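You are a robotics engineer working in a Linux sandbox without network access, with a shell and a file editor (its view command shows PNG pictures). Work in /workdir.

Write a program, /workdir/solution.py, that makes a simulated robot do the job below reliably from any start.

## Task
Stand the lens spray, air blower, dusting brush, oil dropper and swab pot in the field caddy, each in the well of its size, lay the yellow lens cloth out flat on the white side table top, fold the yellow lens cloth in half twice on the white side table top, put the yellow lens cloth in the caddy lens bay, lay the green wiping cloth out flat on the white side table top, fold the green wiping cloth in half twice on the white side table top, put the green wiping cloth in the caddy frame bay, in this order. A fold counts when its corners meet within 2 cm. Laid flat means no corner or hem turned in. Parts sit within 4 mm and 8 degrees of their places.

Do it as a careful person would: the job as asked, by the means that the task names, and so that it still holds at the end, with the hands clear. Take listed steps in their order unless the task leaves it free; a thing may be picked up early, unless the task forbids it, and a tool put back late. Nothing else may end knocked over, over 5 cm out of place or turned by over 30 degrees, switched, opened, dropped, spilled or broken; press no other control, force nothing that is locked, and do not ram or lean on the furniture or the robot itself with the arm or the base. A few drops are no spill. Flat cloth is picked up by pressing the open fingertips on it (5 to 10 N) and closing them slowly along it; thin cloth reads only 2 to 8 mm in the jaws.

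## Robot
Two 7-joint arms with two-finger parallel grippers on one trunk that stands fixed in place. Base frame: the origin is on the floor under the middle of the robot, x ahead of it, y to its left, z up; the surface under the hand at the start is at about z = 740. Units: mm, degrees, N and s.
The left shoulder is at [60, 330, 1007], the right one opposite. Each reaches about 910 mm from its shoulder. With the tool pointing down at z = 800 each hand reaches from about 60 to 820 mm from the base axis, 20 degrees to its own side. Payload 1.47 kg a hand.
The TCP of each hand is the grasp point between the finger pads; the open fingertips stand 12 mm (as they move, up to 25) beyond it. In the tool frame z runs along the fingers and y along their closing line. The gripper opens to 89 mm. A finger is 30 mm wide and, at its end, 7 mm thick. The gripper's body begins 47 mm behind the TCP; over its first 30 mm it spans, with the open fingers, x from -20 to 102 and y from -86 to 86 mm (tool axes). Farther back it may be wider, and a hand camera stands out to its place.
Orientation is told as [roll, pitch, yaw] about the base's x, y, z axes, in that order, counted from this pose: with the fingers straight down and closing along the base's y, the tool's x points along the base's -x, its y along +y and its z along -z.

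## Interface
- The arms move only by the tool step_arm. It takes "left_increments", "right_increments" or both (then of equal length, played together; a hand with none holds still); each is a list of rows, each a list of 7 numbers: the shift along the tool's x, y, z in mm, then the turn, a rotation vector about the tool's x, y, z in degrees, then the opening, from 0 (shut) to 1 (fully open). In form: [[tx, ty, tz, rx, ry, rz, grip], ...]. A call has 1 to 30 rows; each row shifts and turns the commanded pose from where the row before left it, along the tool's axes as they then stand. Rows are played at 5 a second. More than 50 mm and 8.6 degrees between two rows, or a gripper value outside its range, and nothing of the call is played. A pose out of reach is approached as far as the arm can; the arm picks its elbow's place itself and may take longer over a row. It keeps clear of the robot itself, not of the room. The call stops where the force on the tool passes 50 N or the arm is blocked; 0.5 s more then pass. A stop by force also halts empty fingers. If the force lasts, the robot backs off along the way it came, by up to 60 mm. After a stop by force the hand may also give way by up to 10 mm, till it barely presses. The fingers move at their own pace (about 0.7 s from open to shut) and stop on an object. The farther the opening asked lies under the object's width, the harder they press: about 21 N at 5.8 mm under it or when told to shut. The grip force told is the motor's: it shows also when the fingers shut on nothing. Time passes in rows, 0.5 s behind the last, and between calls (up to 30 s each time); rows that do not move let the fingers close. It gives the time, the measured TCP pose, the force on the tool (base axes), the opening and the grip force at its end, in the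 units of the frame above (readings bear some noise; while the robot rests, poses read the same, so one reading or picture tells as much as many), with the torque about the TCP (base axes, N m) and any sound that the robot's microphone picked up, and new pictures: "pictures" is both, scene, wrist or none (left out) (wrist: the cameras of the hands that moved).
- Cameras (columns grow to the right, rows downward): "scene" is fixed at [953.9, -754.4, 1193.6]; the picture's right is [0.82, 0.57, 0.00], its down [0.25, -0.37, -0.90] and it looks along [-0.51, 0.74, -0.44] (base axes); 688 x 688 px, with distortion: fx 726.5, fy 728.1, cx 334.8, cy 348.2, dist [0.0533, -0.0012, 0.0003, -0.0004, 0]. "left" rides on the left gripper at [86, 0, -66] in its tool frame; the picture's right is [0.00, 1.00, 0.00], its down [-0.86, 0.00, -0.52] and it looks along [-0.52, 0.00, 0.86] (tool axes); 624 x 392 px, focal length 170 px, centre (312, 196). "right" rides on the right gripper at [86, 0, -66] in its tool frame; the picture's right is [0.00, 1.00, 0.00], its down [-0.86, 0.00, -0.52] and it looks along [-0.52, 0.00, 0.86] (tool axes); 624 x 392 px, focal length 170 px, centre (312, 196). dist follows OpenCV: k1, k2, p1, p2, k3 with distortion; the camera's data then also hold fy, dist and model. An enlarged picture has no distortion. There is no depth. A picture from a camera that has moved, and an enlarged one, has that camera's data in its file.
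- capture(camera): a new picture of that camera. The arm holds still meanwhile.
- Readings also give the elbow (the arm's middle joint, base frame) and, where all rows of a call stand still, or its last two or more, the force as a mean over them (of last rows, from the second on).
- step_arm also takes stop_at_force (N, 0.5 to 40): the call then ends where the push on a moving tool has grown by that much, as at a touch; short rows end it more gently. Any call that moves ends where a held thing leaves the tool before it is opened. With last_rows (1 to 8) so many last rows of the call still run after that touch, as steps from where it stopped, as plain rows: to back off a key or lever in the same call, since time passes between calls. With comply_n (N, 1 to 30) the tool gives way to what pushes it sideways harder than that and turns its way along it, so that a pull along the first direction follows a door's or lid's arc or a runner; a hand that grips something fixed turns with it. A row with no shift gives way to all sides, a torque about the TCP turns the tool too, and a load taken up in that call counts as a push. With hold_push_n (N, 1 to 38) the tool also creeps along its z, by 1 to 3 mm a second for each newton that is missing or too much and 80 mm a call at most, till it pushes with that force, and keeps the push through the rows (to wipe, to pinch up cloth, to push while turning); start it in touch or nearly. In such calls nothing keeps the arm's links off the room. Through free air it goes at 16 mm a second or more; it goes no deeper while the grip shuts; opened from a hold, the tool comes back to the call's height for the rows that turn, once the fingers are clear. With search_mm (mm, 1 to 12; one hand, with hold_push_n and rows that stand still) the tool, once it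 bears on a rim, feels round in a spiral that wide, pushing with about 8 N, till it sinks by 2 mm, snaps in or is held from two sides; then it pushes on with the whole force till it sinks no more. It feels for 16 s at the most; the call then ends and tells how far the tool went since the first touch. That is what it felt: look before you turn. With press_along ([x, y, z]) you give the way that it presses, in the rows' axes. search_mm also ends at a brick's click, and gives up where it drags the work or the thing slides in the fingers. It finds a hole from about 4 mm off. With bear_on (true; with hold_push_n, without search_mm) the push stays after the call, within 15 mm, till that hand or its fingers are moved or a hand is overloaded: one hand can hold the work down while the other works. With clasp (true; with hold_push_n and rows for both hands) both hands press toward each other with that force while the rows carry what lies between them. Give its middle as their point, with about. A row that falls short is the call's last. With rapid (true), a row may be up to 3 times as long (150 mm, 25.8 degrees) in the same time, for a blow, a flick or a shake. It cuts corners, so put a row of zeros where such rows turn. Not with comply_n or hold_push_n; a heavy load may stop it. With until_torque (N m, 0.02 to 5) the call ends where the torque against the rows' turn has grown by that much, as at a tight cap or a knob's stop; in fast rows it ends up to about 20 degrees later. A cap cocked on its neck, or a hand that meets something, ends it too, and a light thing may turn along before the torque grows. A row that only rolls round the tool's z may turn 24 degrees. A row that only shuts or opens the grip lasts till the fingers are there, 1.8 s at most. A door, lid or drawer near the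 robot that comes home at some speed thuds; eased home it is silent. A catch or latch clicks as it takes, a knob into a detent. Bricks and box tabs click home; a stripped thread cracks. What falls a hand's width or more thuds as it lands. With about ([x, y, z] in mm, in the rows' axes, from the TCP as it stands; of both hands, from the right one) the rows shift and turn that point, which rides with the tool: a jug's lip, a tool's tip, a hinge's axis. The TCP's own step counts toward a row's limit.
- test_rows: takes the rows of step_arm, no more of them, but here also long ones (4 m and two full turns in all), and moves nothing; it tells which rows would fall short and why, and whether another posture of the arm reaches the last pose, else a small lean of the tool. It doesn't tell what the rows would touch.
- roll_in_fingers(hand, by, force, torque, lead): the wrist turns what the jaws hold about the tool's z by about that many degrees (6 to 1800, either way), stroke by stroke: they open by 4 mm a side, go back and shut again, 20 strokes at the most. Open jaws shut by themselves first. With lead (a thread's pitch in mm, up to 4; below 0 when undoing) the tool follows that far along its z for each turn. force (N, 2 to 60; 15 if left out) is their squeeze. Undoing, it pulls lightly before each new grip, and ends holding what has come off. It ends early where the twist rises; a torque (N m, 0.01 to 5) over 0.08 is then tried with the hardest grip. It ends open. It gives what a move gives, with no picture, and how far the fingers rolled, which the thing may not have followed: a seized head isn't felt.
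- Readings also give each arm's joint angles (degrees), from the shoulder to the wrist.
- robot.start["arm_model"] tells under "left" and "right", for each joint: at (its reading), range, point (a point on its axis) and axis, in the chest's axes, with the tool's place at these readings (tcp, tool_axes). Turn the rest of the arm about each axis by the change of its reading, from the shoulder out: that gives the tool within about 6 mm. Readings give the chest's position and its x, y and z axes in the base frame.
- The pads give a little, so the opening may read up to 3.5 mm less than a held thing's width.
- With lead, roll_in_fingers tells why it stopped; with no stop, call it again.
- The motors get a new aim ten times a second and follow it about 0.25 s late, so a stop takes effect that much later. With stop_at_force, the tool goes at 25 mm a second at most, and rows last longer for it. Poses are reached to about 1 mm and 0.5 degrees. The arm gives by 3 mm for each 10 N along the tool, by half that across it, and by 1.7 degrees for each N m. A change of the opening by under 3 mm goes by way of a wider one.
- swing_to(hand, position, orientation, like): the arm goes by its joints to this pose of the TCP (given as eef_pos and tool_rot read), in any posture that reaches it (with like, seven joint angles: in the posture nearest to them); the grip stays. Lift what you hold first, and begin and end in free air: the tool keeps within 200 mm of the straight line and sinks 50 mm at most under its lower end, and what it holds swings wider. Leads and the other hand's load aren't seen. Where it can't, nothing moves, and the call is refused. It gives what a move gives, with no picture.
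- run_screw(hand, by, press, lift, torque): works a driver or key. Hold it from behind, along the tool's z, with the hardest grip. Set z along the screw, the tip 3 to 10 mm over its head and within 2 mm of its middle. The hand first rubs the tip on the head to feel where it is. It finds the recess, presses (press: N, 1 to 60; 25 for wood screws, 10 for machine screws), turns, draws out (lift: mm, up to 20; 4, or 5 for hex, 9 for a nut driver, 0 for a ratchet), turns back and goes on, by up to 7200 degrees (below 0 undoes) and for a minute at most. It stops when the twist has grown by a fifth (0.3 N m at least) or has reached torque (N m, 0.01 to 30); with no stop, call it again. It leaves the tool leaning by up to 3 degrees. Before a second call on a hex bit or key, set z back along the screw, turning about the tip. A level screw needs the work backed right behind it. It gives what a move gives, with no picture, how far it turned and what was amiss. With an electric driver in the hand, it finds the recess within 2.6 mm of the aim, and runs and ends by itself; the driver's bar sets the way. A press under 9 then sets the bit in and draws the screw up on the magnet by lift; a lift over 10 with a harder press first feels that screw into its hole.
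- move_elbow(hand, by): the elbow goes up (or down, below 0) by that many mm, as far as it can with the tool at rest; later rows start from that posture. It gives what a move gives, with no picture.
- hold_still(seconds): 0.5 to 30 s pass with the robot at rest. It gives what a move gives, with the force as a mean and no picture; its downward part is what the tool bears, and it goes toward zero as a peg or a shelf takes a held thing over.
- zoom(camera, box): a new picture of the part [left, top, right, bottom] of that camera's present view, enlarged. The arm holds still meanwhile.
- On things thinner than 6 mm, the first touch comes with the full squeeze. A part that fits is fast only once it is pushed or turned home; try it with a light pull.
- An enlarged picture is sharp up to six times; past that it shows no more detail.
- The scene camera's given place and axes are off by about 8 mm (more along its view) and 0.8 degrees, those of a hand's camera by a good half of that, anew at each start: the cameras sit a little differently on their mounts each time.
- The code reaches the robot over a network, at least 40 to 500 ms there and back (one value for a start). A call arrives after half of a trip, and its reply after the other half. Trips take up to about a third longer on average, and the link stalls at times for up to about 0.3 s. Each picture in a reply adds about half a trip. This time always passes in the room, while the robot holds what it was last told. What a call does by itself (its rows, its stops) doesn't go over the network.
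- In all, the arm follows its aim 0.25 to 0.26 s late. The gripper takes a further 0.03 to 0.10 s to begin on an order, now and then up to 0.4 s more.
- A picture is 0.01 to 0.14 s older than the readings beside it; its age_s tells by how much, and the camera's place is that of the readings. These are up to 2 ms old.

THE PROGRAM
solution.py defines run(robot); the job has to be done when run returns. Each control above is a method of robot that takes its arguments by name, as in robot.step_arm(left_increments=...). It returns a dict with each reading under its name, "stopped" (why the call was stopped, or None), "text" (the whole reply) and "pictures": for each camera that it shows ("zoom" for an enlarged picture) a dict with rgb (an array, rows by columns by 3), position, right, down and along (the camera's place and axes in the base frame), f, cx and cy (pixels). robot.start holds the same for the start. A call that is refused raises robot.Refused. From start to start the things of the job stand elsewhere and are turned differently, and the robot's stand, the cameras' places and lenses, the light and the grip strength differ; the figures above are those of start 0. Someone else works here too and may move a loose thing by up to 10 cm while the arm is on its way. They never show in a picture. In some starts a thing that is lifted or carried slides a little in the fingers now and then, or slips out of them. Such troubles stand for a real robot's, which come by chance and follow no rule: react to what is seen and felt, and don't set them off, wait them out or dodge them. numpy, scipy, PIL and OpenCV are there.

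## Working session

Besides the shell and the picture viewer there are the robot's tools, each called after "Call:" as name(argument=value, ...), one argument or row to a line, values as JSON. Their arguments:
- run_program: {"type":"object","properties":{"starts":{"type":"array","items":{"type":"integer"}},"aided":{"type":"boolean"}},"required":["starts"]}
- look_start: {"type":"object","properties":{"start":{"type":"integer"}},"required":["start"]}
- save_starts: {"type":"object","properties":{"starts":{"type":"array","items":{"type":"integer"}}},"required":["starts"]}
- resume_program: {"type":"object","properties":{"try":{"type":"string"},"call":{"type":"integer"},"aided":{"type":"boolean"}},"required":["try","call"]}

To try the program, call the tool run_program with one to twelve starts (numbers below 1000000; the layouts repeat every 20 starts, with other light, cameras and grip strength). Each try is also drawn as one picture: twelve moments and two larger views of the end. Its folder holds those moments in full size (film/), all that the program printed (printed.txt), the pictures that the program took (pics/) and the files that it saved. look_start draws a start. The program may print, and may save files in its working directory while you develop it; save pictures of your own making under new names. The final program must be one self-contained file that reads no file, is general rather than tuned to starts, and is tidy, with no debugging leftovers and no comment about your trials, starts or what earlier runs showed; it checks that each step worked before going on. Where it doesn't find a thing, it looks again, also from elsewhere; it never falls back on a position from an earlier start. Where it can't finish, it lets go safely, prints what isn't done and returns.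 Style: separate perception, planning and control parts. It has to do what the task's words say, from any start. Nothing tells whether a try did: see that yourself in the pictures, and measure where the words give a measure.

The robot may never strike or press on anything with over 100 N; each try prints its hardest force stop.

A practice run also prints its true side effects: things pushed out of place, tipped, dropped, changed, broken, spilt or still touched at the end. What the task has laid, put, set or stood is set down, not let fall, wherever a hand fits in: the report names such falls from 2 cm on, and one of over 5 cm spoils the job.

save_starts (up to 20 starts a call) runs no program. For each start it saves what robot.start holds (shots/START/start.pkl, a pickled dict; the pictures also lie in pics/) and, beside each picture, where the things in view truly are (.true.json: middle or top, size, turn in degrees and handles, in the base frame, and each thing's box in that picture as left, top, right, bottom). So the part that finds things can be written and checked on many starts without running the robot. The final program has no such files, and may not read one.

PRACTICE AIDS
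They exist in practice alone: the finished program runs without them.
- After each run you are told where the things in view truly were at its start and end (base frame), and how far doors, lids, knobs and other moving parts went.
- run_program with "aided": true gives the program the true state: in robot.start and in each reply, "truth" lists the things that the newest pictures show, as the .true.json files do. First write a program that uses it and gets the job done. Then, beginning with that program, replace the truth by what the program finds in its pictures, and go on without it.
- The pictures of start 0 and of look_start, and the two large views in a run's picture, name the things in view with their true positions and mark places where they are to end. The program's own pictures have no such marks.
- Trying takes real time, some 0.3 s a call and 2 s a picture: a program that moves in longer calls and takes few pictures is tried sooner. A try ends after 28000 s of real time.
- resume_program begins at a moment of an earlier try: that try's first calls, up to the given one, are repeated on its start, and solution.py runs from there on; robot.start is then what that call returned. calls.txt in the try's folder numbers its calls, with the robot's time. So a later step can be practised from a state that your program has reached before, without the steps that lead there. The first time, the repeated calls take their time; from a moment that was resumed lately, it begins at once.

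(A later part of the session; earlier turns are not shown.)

Call:
run_program(
  starts=[3,12,13,14,15,17,18,19],
  aided=true,
)

```text
start 3: the program ran to its end; ended at 25 s after 9 calls; force stops 0; side effects: none; picture: runs/020_start3/film.png
truly, at the start (base frame, mm): dusting brush middle [638.0, 56.0, 785.0], turned 119.0 degrees; lens spray middle [643.0, 110.0, 790.0], turned -98.0 degrees; oil dropper middle [620.0, -11.0, 772.0], turned 145.0 degrees; air blower middle [688.0, -30.0, 799.0], turned 94.0 degrees; swab pot middle [533.0, 149.0, 780.0], turned 50.0 degrees; yellow lens cloth middle [517.0, 313.0, 755.0], its own corners [[440.0, 346.0, 741.0], [491.0, 320.0, 741.0], [597.0, 216.0, 741.0], [455.0, 313.0, 760.0]], 27% lying open; white side table top top [660.0, 98.0, 740.0], turned -90.0 degrees; caddy lens bay top [494.0, -177.0, 744.0], turned -90.0 degrees; green wiping cloth middle [665.0, 322.0, 757.0], its own corners [[698.0, 371.0, 741.0], [721.0, 303.0, 742.0], [705.0, 305.0, 780.0], [571.0, 347.0, 741.0]], 26% lying open; caddy frame bay top [659.0, -177.0, 744.0], turned -90.0 degrees; green key cap middle [433.0, -365.0, 775.0], turned -90.0 degrees; stub aerial middle [595.0, -349.0, 795.0], turned -90.0 degrees; field caddy middle [638.0, -177.0, 757.0], turned -90.0 degrees; round cell middle [483.0, -415.0, 781.0], turned -90.0 degrees; red key cap middle [433.0, -415.0, 775.0], turned -90.0 degrees; stub aerial middle [595.0, -393.0, 795.0], turned -90.0 degrees
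truly, at the end (base frame, mm): dusting brush middle [638.0, 56.0, 785.0], turned 119.0 degrees; lens spray middle [643.0, 110.0, 790.0], turned -98.0 degrees; oil dropper middle [620.0, -11.0, 772.0], turned 145.0 degrees; air blower middle [688.0, -30.0, 799.0], turned 94.0 degrees; swab pot middle [533.0, 149.0, 780.0], turned 50.0 degrees; yellow lens cloth middle [517.0, 313.0, 755.0], its own corners [[440.0, 346.0, 741.0], [491.0, 320.0, 741.0], [597.0, 216.0, 741.0], [455.0, 313.0, 760.0]], 27% lying open; white side table top top [660.0, 98.0, 740.0], turned -90.0 degrees; caddy lens bay top [494.0, -177.0, 744.0], turned -90.0 degrees; green wiping cloth middle [665.0, 322.0, 757.0], its own corners [[698.0, 371.0, 741.0], [721.0, 303.0, 742.0], [705.0, 305.0, 780.0], [571.0, 347.0, 741.0]], 26% lying open; caddy frame bay top [659.0, -177.0, 744.0], turned -90.0 degrees; field caddy middle [638.0, -177.0, 757.0], turned -90.0 degrees; stub aerial middle [595.0, -349.0, 795.0], turned -90.0 degrees; bench scale middle [745.0, -385.0, 769.0], turned -90.0 degrees; stub aerial middle [595.0, -393.0, 795.0], turned -90.0 degrees; bench scale tare button middle [666.0, -434.0, 779.0], slid to -0.0 (shut 0.0, open 2.0); stub aerial middle [595.0, -437.0, 795.0], turned -90.0 degrees
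truly, parts that move: bench scale tare button slides from 0 (shut) to 2 (open) mm: -0 at the start, -0 to -0 on the way, -0 at the end
  ~~~~~~~~~^^^^^^^^^^^^^^^^^^^^^^^^^^^^^^^^^^^^^^^^^^^^^^^^^^^^^^^^^
                     borderValue=(outside,) * 3)
                     ^^^^^^^^^^^^^^^^^^^^^^^^^^^
cv2.error: OpenCV(4.12.0) /io/opencv/modules/imgproc/src/imgwarp.cpp:1713: error: (-215:Assertion failed) dst.cols < SHRT_MAX && dst.rows < SHRT_MAX && src.cols < SHRT_MAX && src.rows < SHRT_MAX in function 'remap'

[9 t25 r54] END

start 12: the program ran to its end; ended at 58 s after 21 calls; force stops 0; side effects: none; picture: runs/020_start12/film.png
truly, at the start (base frame, mm): dusting brush middle [408.0, 126.0, 785.0], turned 91.0 degrees; lens spray middle [570.0, 47.0, 790.0], turned 129.0 degrees; oil dropper middle [364.0, 80.0, 772.0], turned 70.0 degrees; air blower middle [384.0, -5.0, 799.0], turned -133.0 degrees; swab pot middle [551.0, 190.0, 780.0], turned 13.0 degrees; yellow lens cloth middle [417.0, 313.0, 755.0], its own corners [[340.0, 347.0, 741.0], [391.0, 320.0, 741.0], [497.0, 216.0, 741.0], [355.0, 313.0, 760.0]], 27% lying open; white side table top top [560.0, 98.0, 740.0], turned -90.0 degrees; caddy lens bay top [394.0, -177.0, 744.0], turned -90.0 degrees; green wiping cloth middle [565.0, 322.0, 757.0], its own corners [[598.0, 371.0, 741.0], [621.0, 303.0, 742.0], [605.0, 305.0, 780.0], [471.0, 347.0, 741.0]], 26% lying open; caddy frame bay top [559.0, -177.0, 744.0], turned -90.0 degrees; field caddy middle [538.0, -177.0, 757.0], turned -90.0 degrees; stub aerial middle [495.0, -349.0, 795.0], turned -90.0 degrees; stub aerial middle [495.0, -393.0, 795.0], turned -90.0 degrees; green key cap middle [333.0, -365.0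, 775.0], turned -90.0 degrees; round cell middle [435.0, -415.0, 781.0], turned -90.0 degrees; round cell middle [383.0, -415.0, 781.0], turned -90.0 degrees
truly, at the end (base frame, mm): dusting brush middle [408.0, 126.0, 785.0], turned 91.0 degrees; lens spray middle [622.0, -60.0, 790.0], turned 115.0 degrees; oil dropper middle [364.0, 80.0, 772.0], turned 70.0 degrees; air blower middle [384.0, -5.0, 799.0], turned -133.0 degrees; swab pot middle [551.0, 190.0, 780.0], turned 13.0 degrees; yellow lens cloth middle [417.0, 313.0, 755.0], its own corners [[340.0, 347.0, 741.0], [391.0, 320.0, 741.0], [497.0, 216.0, 741.0], [355.0, 313.0, 760.0]], 27% lying open; white side table top top [560.0, 98.0, 740.0], turned -90.0 degrees; caddy lens bay top [394.0, -177.0, 744.0], turned -90.0 degrees; green wiping cloth middle [565.0, 322.0, 757.0], its own corners [[598.0, 371.0, 741.0], [621.0, 303.0, 742.0], [605.0, 305.0, 780.0], [471.0, 347.0, 741.0]], 26% lying open; caddy frame bay top [559.0, -177.0, 744.0], turned -90.0 degrees; field caddy middle [538.0, -177.0, 757.0], turned -90.0 degrees; stub aerial middle [495.0, -349.0, 795.0], turned -90.0 degrees; bench scale middle [645.0, -385.0, 769.0], turned -90.0 degrees; stub aerial middle [495.0, -393.0, 795.0], turned -90.0 degrees; bench scale tare button middle [566.0, -434.0, 779.0], slid to -0.0 (shut 0.0, open 2.0); stub aerial middle [495.0, -437.0, 795.0], turned -90.0 degrees
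truly, parts that move: bench scale tare button slides from 0 (shut) to 2 (open) mm: -0 at the start, -0 to -0 on the way, -0 at the end
 ~~~~~~~~~^^^^^^^^^^^^^^^^^^^^^^^^^^^^^^^^^^^^^^^^^^^^^^^^^^^^^^^^^
                     borderValue=(outside,) * 3)
                     ^^^^^^^^^^^^^^^^^^^^^^^^^^^
cv2.error: OpenCV(4.12.0) /io/opencv/modules/imgproc/src/imgwarp.cpp:1713: error: (-215:Assertion failed) dst.cols < SHRT_MAX && dst.rows < SHRT_MAX && src.cols < SHRT_MAX && src.rows < SHRT_MAX in function 'remap'

[21 t58 r79] END

start 13: the program ran to its end; ended at 23 s after 7 calls; force stops 0; side effects: none; picture: runs/020_start13/film.png
truly, at the start (base frame, mm): dusting brush middle [289.0, 144.0, 785.0], turned -170.0 degrees; lens spray middle [535.0, 258.0, 790.0], turned -53.0 degrees; oil dropper middle [529.0, 30.0, 772.0], turned 128.0 degrees; air blower middle [389.0, 33.0, 799.0], turned 58.0 degrees; swab pot middle [367.0, 131.0, 780.0], turned 51.0 degrees; yellow lens cloth middle [418.0, 363.0, 755.0], its own corners [[340.0, 397.0, 741.0], [391.0, 370.0, 741.0], [497.0, 266.0, 741.0], [355.0, 363.0, 760.0]], 27% lying open; white side table top top [560.0, 148.0, 740.0], turned -90.0 degrees; caddy lens bay top [394.0, -127.0, 744.0], turned -90.0 degrees; green wiping cloth middle [565.0, 372.0, 757.0], its own corners [[598.0, 421.0, 741.0], [621.0, 353.0, 742.0], [605.0, 355.0, 780.0], [471.0, 397.0, 741.0]], 26% lying open; caddy frame bay top [559.0, -127.0, 744.0], turned -90.0 degrees; field caddy middle [538.0, -127.0, 757.0], turned -90.0 degrees; stub aerial middle [495.0, -299.0, 795.0], turned -90.0 degrees; stub aerial middle [495.0, -343.0, 795.0], turned -90.0 degrees; green key cap middle [333.0, -315.0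, 775.0], turned -90.0 degrees; round cell middle [435.0, -365.0, 781.0], turned -90.0 degrees
truly, at the end (base frame, mm): dusting brush middle [289.0, 144.0, 785.0], turned -170.0 degrees; lens spray middle [535.0, 258.0, 790.0], turned -53.0 degrees; oil dropper middle [529.0, 30.0, 772.0], turned 128.0 degrees; air blower middle [389.0, 33.0, 799.0], turned 58.0 degrees; swab pot middle [367.0, 131.0, 780.0], turned 51.0 degrees; yellow lens cloth middle [418.0, 363.0, 755.0], its own corners [[340.0, 397.0, 741.0], [391.0, 370.0, 741.0], [497.0, 266.0, 741.0], [355.0, 363.0, 760.0]], 27% lying open; white side table top top [560.0, 148.0, 740.0], turned -90.0 degrees; caddy lens bay top [394.0, -127.0, 744.0], turned -90.0 degrees; green wiping cloth middle [565.0, 372.0, 757.0], its own corners [[598.0, 421.0, 741.0], [621.0, 353.0, 742.0], [605.0, 355.0, 780.0], [471.0, 397.0, 741.0]], 26% lying open; caddy frame bay top [559.0, -127.0, 744.0], turned -90.0 degrees; field caddy middle [538.0, -127.0, 757.0], turned -90.0 degrees; stub aerial middle [495.0, -299.0, 795.0], turned -90.0 degrees; bench scale middle [645.0, -335.0, 769.0], turned -90.0 degrees; stub aerial middle [495.0, -343.0, 795.0], turned -90.0 degrees; bench scale tare button middle [566.0, -384.0, 779.0], slid to -0.0 (shut 0.0, open 2.0); stub aerial middle [495.0, -387.0, 795.0], turned -90.0 degrees
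truly, parts that move: bench scale tare button slides from 0 (shut) to 2 (open) mm: -0 at the start, -0 to -0 on the way, -0 at the end
  ~~~~~~~~~^^^^^^^^^^^^^^^^^^^^^^^^^^^^^^^^^^^^^^^^^^^^^^^^^^^^^^^^^
                     borderValue=(outside,) * 3)
                     ^^^^^^^^^^^^^^^^^^^^^^^^^^^
cv2.error: OpenCV(4.12.0) /io/opencv/modules/imgproc/src/imgwarp.cpp:1713: error: (-215:Assertion failed) dst.cols < SHRT_MAX && dst.rows < SHRT_MAX && src.cols < SHRT_MAX && src.rows < SHRT_MAX in function 'remap'

[7 t23 r74] END

start 14: the program ran to its end; ended at 25 s after 8 calls; force stops 0; side effects: none; picture: runs/020_start14/film.png
truly, at the start (base frame, mm): dusting brush middle [413.0, 277.0, 785.0], turned -132.0 degrees; lens spray middle [608.0, 50.0, 790.0], turned -17.0 degrees; oil dropper middle [474.0, 15.0, 772.0], turned -139.0 degrees; air blower middle [550.0, 159.0, 799.0], turned -164.0 degrees; swab pot middle [492.0, 81.0, 780.0], turned 159.0 degrees; yellow lens cloth middle [468.0, 363.0, 755.0], its own corners [[390.0, 396.0, 741.0], [441.0, 370.0, 741.0], [547.0, 266.0, 741.0], [405.0, 363.0, 760.0]], 27% lying open; white side table top top [610.0, 148.0, 740.0], turned -90.0 degrees; caddy lens bay top [444.0, -127.0, 744.0], turned -90.0 degrees; green wiping cloth middle [615.0, 372.0, 757.0], its own corners [[648.0, 421.0, 741.0], [671.0, 353.0, 742.0], [655.0, 355.0, 780.0], [521.0, 397.0, 741.0]], 26% lying open; caddy frame bay top [609.0, -127.0, 744.0], turned -90.0 degrees; field caddy middle [588.0, -127.0, 757.0], turned -90.0 degrees; stub aerial middle [545.0, -299.0, 795.0], turned -90.0 degrees; green key cap middle [383.0, -315.0, 775.0], turned -90.0 degrees; stub aerial middle [545.0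, -343.0, 795.0], turned -90.0 degrees; round cell middle [485.0, -365.0, 781.0], turned -90.0 degrees; round cell middle [433.0, -365.0, 781.0], turned -90.0 degrees
truly, at the end (base frame, mm): dusting brush middle [413.0, 277.0, 785.0], turned -132.0 degrees; lens spray middle [608.0, 50.0, 790.0], turned -17.0 degrees; oil dropper middle [474.0, 15.0, 772.0], turned -139.0 degrees; air blower middle [550.0, 159.0, 799.0], turned -164.0 degrees; swab pot middle [492.0, 81.0, 780.0], turned 159.0 degrees; yellow lens cloth middle [468.0, 363.0, 755.0], its own corners [[390.0, 396.0, 741.0], [441.0, 370.0, 741.0], [547.0, 266.0, 741.0], [405.0, 363.0, 760.0]], 27% lying open; white side table top top [610.0, 148.0, 740.0], turned -90.0 degrees; caddy lens bay top [444.0, -127.0, 744.0], turned -90.0 degrees; green wiping cloth middle [615.0, 372.0, 757.0], its own corners [[648.0, 421.0, 741.0], [671.0, 353.0, 742.0], [655.0, 355.0, 780.0], [521.0, 397.0, 741.0]], 26% lying open; caddy frame bay top [609.0, -127.0, 744.0], turned -90.0 degrees; field caddy middle [588.0, -127.0, 757.0], turned -90.0 degrees; stub aerial middle [545.0, -299.0, 795.0], turned -90.0 degrees; bench scale middle [695.0, -335.0, 769.0], turned -90.0 degrees; stub aerial middle [545.0, -343.0, 795.0], turned -90.0 degrees; bench scale tare button middle [616.0, -384.0, 779.0], slid to -0.0 (shut 0.0, open 2.0); stub aerial middle [545.0, -387.0, 795.0], turned -90.0 degrees
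truly, parts that move: bench scale tare button slides from 0 (shut) to 2 (open) mm: -0 at the start, -0 to -0 on the way, -0 at the end
  ~~~~~~~~~^^^^^^^^^^^^^^^^^^^^^^^^^^^^^^^^^^^^^^^^^^^^^^^^^^^^^^^^^
                     borderValue=(outside,) * 3)
                     ^^^^^^^^^^^^^^^^^^^^^^^^^^^
cv2.error: OpenCV(4.12.0) /io/opencv/modules/imgproc/src/imgwarp.cpp:1713: error: (-215:Assertion failed) dst.cols < SHRT_MAX && dst.rows < SHRT_MAX && src.cols < SHRT_MAX && src.rows < SHRT_MAX in function 'remap'

[8 t25 r78] END

start 15: the program ran to its end; ended at 59 s after 21 calls; force stops 0; side effects: none; picture: runs/020_start15/film.png
truly, at the start (base frame, mm): dusting brush middle [611.0, 57.0, 785.0], turned -136.0 degrees; lens spray middle [406.0, 125.0, 790.0], turned 36.0 degrees; oil dropper middle [377.0, 57.0, 772.0], turned 60.0 degrees; air blower middle [231.0, 172.0, 799.0], turned 30.0 degrees; swab pot middle [484.0, 82.0, 780.0], turned 10.0 degrees; yellow lens cloth middle [367.0, 363.0, 755.0], its own corners [[290.0, 397.0, 741.0], [341.0, 370.0, 741.0], [447.0, 266.0, 741.0], [305.0, 364.0, 760.0]], 27% lying open; white side table top top [510.0, 148.0, 740.0], turned -90.0 degrees; caddy lens bay top [344.0, -127.0, 744.0], turned -90.0 degrees; green wiping cloth middle [514.0, 373.0, 757.0], its own corners [[548.0, 421.0, 741.0], [571.0, 353.0, 742.0], [555.0, 356.0, 780.0], [421.0, 398.0, 741.0]], 26% lying open; caddy frame bay top [509.0, -127.0, 744.0], turned -90.0 degrees; field caddy middle [488.0, -127.0, 757.0], turned -90.0 degrees; stub aerial middle [445.0, -299.0, 795.0], turned -90.0 degrees; stub aerial middle [445.0, -343.0, 795.0], turned -90.0 degrees; green key cap middle [283.0, -315.0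, 775.0], turned -90.0 degrees; bench scale middle [595.0, -335.0, 769.0], turned -90.0 degrees
truly, at the end (base frame, mm): dusting brush middle [611.0, 57.0, 785.0], turned -136.0 degrees; lens spray middle [429.0, 120.0, 756.0], turned 14.0 degrees; oil dropper middle [377.0, 57.0, 772.0], turned 60.0 degrees; air blower middle [231.0, 172.0, 799.0], turned 30.0 degrees; swab pot middle [485.0, 82.0, 780.0], turned 10.0 degrees; yellow lens cloth middle [367.0, 363.0, 755.0], its own corners [[290.0, 397.0, 741.0], [341.0, 370.0, 741.0], [447.0, 266.0, 741.0], [305.0, 364.0, 760.0]], 27% lying open; white side table top top [510.0, 148.0, 740.0], turned -90.0 degrees; caddy lens bay top [344.0, -127.0, 744.0], turned -90.0 degrees; green wiping cloth middle [514.0, 373.0, 757.0], its own corners [[548.0, 421.0, 741.0], [571.0, 353.0, 742.0], [555.0, 356.0, 780.0], [421.0, 398.0, 741.0]], 26% lying open; caddy frame bay top [509.0, -127.0, 744.0], turned -90.0 degrees; field caddy middle [488.0, -127.0, 757.0], turned -90.0 degrees; stub aerial middle [445.0, -299.0, 795.0], turned -90.0 degrees; bench scale middle [595.0, -335.0, 769.0], turned -90.0 degrees; stub aerial middle [445.0, -343.0, 795.0], turned -90.0 degrees; bench scale tare button middle [516.0, -384.0, 779.0], slid to -0.0 (shut 0.0, open 2.0); stub aerial middle [445.0, -387.0, 795.0], turned -90.0 degrees
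truly, parts that move: bench scale tare button slides from 0 (shut) to 2 (open) mm: -0 at the start, -0 to -0 on the way, -0 at the end
 ~~~~~~~~~^^^^^^^^^^^^^^^^^^^^^^^^^^^^^^^^^^^^^^^^^^^^^^^^^^^^^^^^^
                     borderValue=(outside,) * 3)
                     ^^^^^^^^^^^^^^^^^^^^^^^^^^^
cv2.error: OpenCV(4.12.0) /io/opencv/modules/imgproc/src/imgwarp.cpp:1713: error: (-215:Assertion failed) dst.cols < SHRT_MAX && dst.rows < SHRT_MAX && src.cols < SHRT_MAX && src.rows < SHRT_MAX in function 'remap'

[21 t59 r99] END

start 17: the program ran to its end; ended at 89 s after 33 calls; force stops 0; side effects: none; picture: runs/020_start17/film.png
truly, at the start (base frame, mm): dusting brush middle [391.0, -10.0, 785.0], turned -131.0 degrees; lens spray middle [332.0, 68.0, 790.0], turned 63.0 degrees; oil dropper middle [339.0, 236.0, 772.0], turned 26.0 degrees; air blower middle [472.0, 95.0, 799.0], turned 36.0 degrees; swab pot middle [595.0, 44.0, 780.0], turned -32.0 degrees; yellow lens cloth middle [417.0, 313.0, 755.0], its own corners [[340.0, 347.0, 741.0], [391.0, 320.0, 741.0], [497.0, 216.0, 741.0], [355.0, 313.0, 760.0]], 27% lying open; white side table top top [560.0, 98.0, 740.0], turned -90.0 degrees; caddy lens bay top [394.0, -177.0, 744.0], turned -90.0 degrees; green wiping cloth middle [565.0, 322.0, 757.0], its own corners [[598.0, 371.0, 741.0], [621.0, 303.0, 742.0], [605.0, 305.0, 780.0], [471.0, 347.0, 741.0]], 26% lying open; caddy frame bay top [559.0, -177.0, 744.0], turned -90.0 degrees; field caddy middle [538.0, -177.0, 757.0], turned -90.0 degrees; stub aerial middle [495.0, -349.0, 795.0], turned -90.0 degrees; green key cap middle [333.0, -365.0, 775.0], turned -90.0 degrees; stub aerial middle [495.0, -393.0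, 795.0], turned -90.0 degrees; round cell middle [383.0, -415.0, 781.0], turned -90.0 degrees; round cell middle [435.0, -415.0, 781.0], turned -90.0 degrees
truly, at the end (base frame, mm): dusting brush middle [391.0, -10.0, 785.0], turned -131.0 degrees; lens spray middle [666.0, -178.0, 793.0], turned 21.0 degrees; oil dropper middle [339.0, 236.0, 772.0], turned 26.0 degrees; air blower middle [608.0, -75.0, 795.0], turned 15.0 degrees; swab pot middle [595.0, 44.0, 780.0], turned -32.0 degrees; yellow lens cloth middle [417.0, 313.0, 755.0], its own corners [[340.0, 347.0, 741.0], [391.0, 320.0, 741.0], [497.0, 216.0, 741.0], [355.0, 313.0, 760.0]], 27% lying open; white side table top top [560.0, 98.0, 740.0], turned -90.0 degrees; caddy lens bay top [394.0, -177.0, 744.0], turned -90.0 degrees; green wiping cloth middle [565.0, 322.0, 757.0], its own corners [[598.0, 371.0, 741.0], [621.0, 303.0, 742.0], [605.0, 305.0, 780.0], [471.0, 347.0, 741.0]], 26% lying open; caddy frame bay top [559.0, -177.0, 744.0], turned -90.0 degrees; field caddy middle [538.0, -177.0, 757.0], turned -90.0 degrees; stub aerial middle [495.0, -349.0, 795.0], turned -90.0 degrees; bench scale middle [645.0, -385.0, 769.0], turned -90.0 degrees; stub aerial middle [495.0, -393.0, 795.0], turned -90.0 degrees; bench scale tare button middle [566.0, -434.0, 779.0], slid to -0.0 (shut 0.0, open 2.0); stub aerial middle [495.0, -437.0, 795.0], turned -90.0 degrees
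truly, parts that move: bench scale tare button slides from 0 (shut) to 2 (open) mm: -0 at the start, -0 to -0 on the way, -0 at the end
~~~~~~~~~^^^^^^^^^^^^^^^^^^^^^^^^^^^^^^^^^^^^^^^^^^^^^^^^^^^^^^^^^
                     borderValue=(outside,) * 3)
                     ^^^^^^^^^^^^^^^^^^^^^^^^^^^
cv2.error: OpenCV(4.12.0) /io/opencv/modules/imgproc/src/imgwarp.cpp:1713: error: (-215:Assertion failed) dst.cols < SHRT_MAX && dst.rows < SHRT_MAX && src.cols < SHRT_MAX && src.rows < SHRT_MAX in function 'remap'

[33 t89 r128] END

start 18: the program ran to its end; ended at 69 s after 22 calls; force stops 0; side effects: none; picture: runs/020_start18/film.png
truly, at the start (base frame, mm): dusting brush middle [655.0, 70.0, 785.0], turned 117.0 degrees; lens spray middle [527.0, 29.0, 790.0], turned -35.0 degrees; oil dropper middle [368.0, 113.0, 772.0], turned -62.0 degrees; air blower middle [424.0, 153.0, 799.0], turned 156.0 degrees; swab pot middle [423.0, 33.0, 780.0], turned 97.0 degrees; yellow lens cloth middle [467.0, 313.0, 755.0], its own corners [[390.0, 347.0, 741.0], [441.0, 320.0, 741.0], [547.0, 216.0, 741.0], [405.0, 314.0, 760.0]], 27% lying open; white side table top top [610.0, 99.0, 740.0], turned -90.0 degrees; caddy lens bay top [444.0, -177.0, 744.0], turned -90.0 degrees; green wiping cloth middle [614.0, 323.0, 757.0], its own corners [[648.0, 371.0, 741.0], [671.0, 303.0, 742.0], [655.0, 306.0, 780.0], [521.0, 348.0, 741.0]], 26% lying open; caddy frame bay top [609.0, -177.0, 744.0], turned -90.0 degrees; field caddy middle [588.0, -177.0, 757.0], turned -90.0 degrees; green key cap middle [383.0, -365.0, 775.0], turned -90.0 degrees; stub aerial middle [545.0, -349.0, 795.0], turned -90.0 degrees; round cell middle [433.0, -415.0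, 781.0], turned -90.0 degrees; red key cap middle [383.0, -415.0, 775.0], turned -90.0 degrees; stub aerial middle [545.0, -393.0, 795.0], turned -90.0 degrees
truly, at the end (base frame, mm): dusting brush middle [655.0, 70.0, 785.0], turned 117.0 degrees; lens spray middle [767.0, -171.0, 767.0], turned -123.0 degrees; oil dropper middle [368.0, 113.0, 772.0], turned -62.0 degrees; air blower middle [424.0, 153.0, 799.0], turned 156.0 degrees; swab pot middle [423.0, 33.0, 780.0], turned 97.0 degrees; yellow lens cloth middle [467.0, 313.0, 755.0], its own corners [[390.0, 347.0, 741.0], [441.0, 320.0, 741.0], [547.0, 216.0, 741.0], [405.0, 314.0, 760.0]], 27% lying open; white side table top top [610.0, 99.0, 740.0], turned -90.0 degrees; caddy lens bay top [444.0, -177.0, 744.0], turned -90.0 degrees; green wiping cloth middle [614.0, 323.0, 757.0], its own corners [[648.0, 371.0, 741.0], [671.0, 303.0, 742.0], [655.0, 306.0, 780.0], [521.0, 348.0, 741.0]], 26% lying open; caddy frame bay top [609.0, -177.0, 744.0], turned -90.0 degrees; field caddy middle [588.0, -177.0, 757.0], turned -90.0 degrees; stub aerial middle [545.0, -349.0, 795.0], turned -90.0 degrees; bench scale middle [695.0, -385.0, 769.0], turned -90.0 degrees; stub aerial middle [545.0, -393.0, 795.0], turned -90.0 degrees; bench scale tare button middle [616.0, -434.0, 779.0], slid to -0.0 (shut 0.0, open 2.0); stub aerial middle [545.0, -437.0, 795.0], turned -90.0 degrees
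truly, parts that move: bench scale tare button slides from 0 (shut) to 2 (open) mm: -0 at the start, -0 to -0 on the way, -0 at the end
~~~~~~~~~^^^^^^^^^^^^^^^^^^^^^^^^^^^^^^^^^^^^^^^^^^^^^^^^^^^^^^^^^
                     borderValue=(outside,) * 3)
                     ^^^^^^^^^^^^^^^^^^^^^^^^^^^
cv2.error: OpenCV(4.12.0) /io/opencv/modules/imgproc/src/imgwarp.cpp:1713: error: (-215:Assertion failed) dst.cols < SHRT_MAX && dst.rows < SHRT_MAX && src.cols < SHRT_MAX && src.rows < SHRT_MAX in function 'remap'

[22 t69 r109] END

start 19: the program ran to its end; ended at 123 s after 51 calls; force stops 0; side effects: none; picture: runs/020_start19/film.png
truly, at the start (base frame, mm): dusting brush middle [365.0, 9.0, 785.0], turned 39.0 degrees; lens spray middle [497.0, 109.0, 790.0], turned -77.0 degrees; oil dropper middle [421.0, 169.0, 772.0], turned 180.0 degrees; air blower middle [445.0, -36.0, 799.0], turned 107.0 degrees; swab pot middle [569.0, 25.0, 780.0], turned -37.0 degrees; yellow lens cloth middle [417.0, 313.0, 755.0], its own corners [[340.0, 347.0, 741.0], [391.0, 320.0, 741.0], [497.0, 216.0, 741.0], [355.0, 314.0, 760.0]], 27% lying open; white side table top top [560.0, 99.0, 740.0], turned -90.0 degrees; caddy lens bay top [394.0, -177.0, 744.0], turned -90.0 degrees; green wiping cloth middle [564.0, 323.0, 757.0], its own corners [[598.0, 371.0, 741.0], [621.0, 303.0, 742.0], [605.0, 306.0, 780.0], [471.0, 348.0, 741.0]], 26% lying open; caddy frame bay top [559.0, -177.0, 744.0], turned -90.0 degrees; field caddy middle [538.0, -177.0, 757.0], turned -90.0 degrees; stub aerial middle [495.0, -349.0, 795.0], turned -90.0 degrees; stub aerial middle [495.0, -393.0, 795.0], turned -90.0 degrees; green key cap middle [333.0, -365.0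, 775.0], turned -90.0 degrees; round cell middle [435.0, -415.0, 781.0], turned -90.0 degrees; round cell middle [383.0, -415.0, 781.0], turned -90.0 degrees
truly, at the end (base frame, mm): dusting brush middle [696.0, -108.0, 783.0], turned -73.0 degrees; lens spray middle [665.0, -178.0, 793.0], turned -108.0 degrees; oil dropper middle [421.0, 169.0, 772.0], turned 180.0 degrees; air blower middle [731.0, -135.0, 803.0], turned 61.0 degrees; swab pot middle [569.0, 25.0, 780.0], turned -37.0 degrees; yellow lens cloth middle [417.0, 313.0, 755.0], its own corners [[340.0, 347.0, 741.0], [391.0, 320.0, 741.0], [497.0, 216.0, 741.0], [355.0, 314.0, 760.0]], 27% lying open; white side table top top [560.0, 99.0, 740.0], turned -90.0 degrees; caddy lens bay top [394.0, -177.0, 744.0], turned -90.0 degrees; green wiping cloth middle [564.0, 323.0, 757.0], its own corners [[598.0, 371.0, 741.0], [621.0, 303.0, 742.0], [605.0, 306.0, 780.0], [471.0, 348.0, 741.0]], 26% lying open; caddy frame bay top [559.0, -177.0, 744.0], turned -90.0 degrees; field caddy middle [538.0, -177.0, 757.0], turned -90.0 degrees; stub aerial middle [495.0, -349.0, 795.0], turned -90.0 degrees; bench scale middle [645.0, -385.0, 769.0], turned -90.0 degrees; stub aerial middle [495.0, -393.0, 795.0], turned -90.0 degrees; bench scale tare button middle [566.0, -434.0, 779.0], slid to -0.0 (shut 0.0, open 2.0); stub aerial middle [495.0, -437.0, 795.0], turned -90.0 degrees
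truly, parts that move: bench scale tare button slides from 0 (shut) to 2 (open) mm: -0 at the start, -0 to -0 on the way, -0 at the end
~~~~~~~~^^^^^^^^^^^^^^^^^^^^^^^^^^^^^^^^^^^^^^^^^^^^^^^^^^^^^^^^^
                     borderValue=(outside,) * 3)
                     ^^^^^^^^^^^^^^^^^^^^^^^^^^^
cv2.error: OpenCV(4.12.0) /io/opencv/modules/imgproc/src/imgwarp.cpp:1713: error: (-215:Assertion failed) dst.cols < SHRT_MAX && dst.rows < SHRT_MAX && src.cols < SHRT_MAX && src.rows < SHRT_MAX in function 'remap'

[51 t122 r133] END
```

```bash
cd /workdir; ls; ls src dev; wc -l src/*.py dev/*.py; ls runs | tail -12
```

```text
dev
pics
runs
shots
solution.py
src
start0
viz
dev:
__pycache__
base.py
cal_test.py
cl0.py
cl1.py
cl2.py
ctl.py
grip_test.py
harness.py
io_.py
items0.py
lib.py
off.py
prof_test.py
sheet.py
show.py
t_cal.py
t_held.py
t_things.py
wells_test.py

src:
a_common.py
b_view.py
c_things.py
e_plan.py
f_arms.py
g_tools.py
   150 src/a_common.py
   193 src/b_view.py
   273 src/c_things.py
   228 src/e_plan.py
   140 src/f_arms.py
   266 src/g_tools.py
    50 dev/base.py
    42 dev/cal_test.py
    25 dev/cl0.py
    68 dev/cl1.py
   188 dev/cl2.py
    82 dev/ctl.py
    15 dev/grip_test.py
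    46 dev/harness.py
     9 dev/io_.py
    32 dev/items0.py
     4 dev/lib.py
    19 dev/off.py
    21 dev/prof_test.py
    13 dev/sheet.py
     8 dev/show.py
    24 dev/t_cal.py
     9 dev/t_held.py
    15 dev/t_things.py
    35 dev/wells_test.py
  1955 total
019_start6
019_start7
019_start8
019_start9
020_start12
020_start13
020_start14
020_start15
020_start17
020_start18
020_start19
020_start3
```

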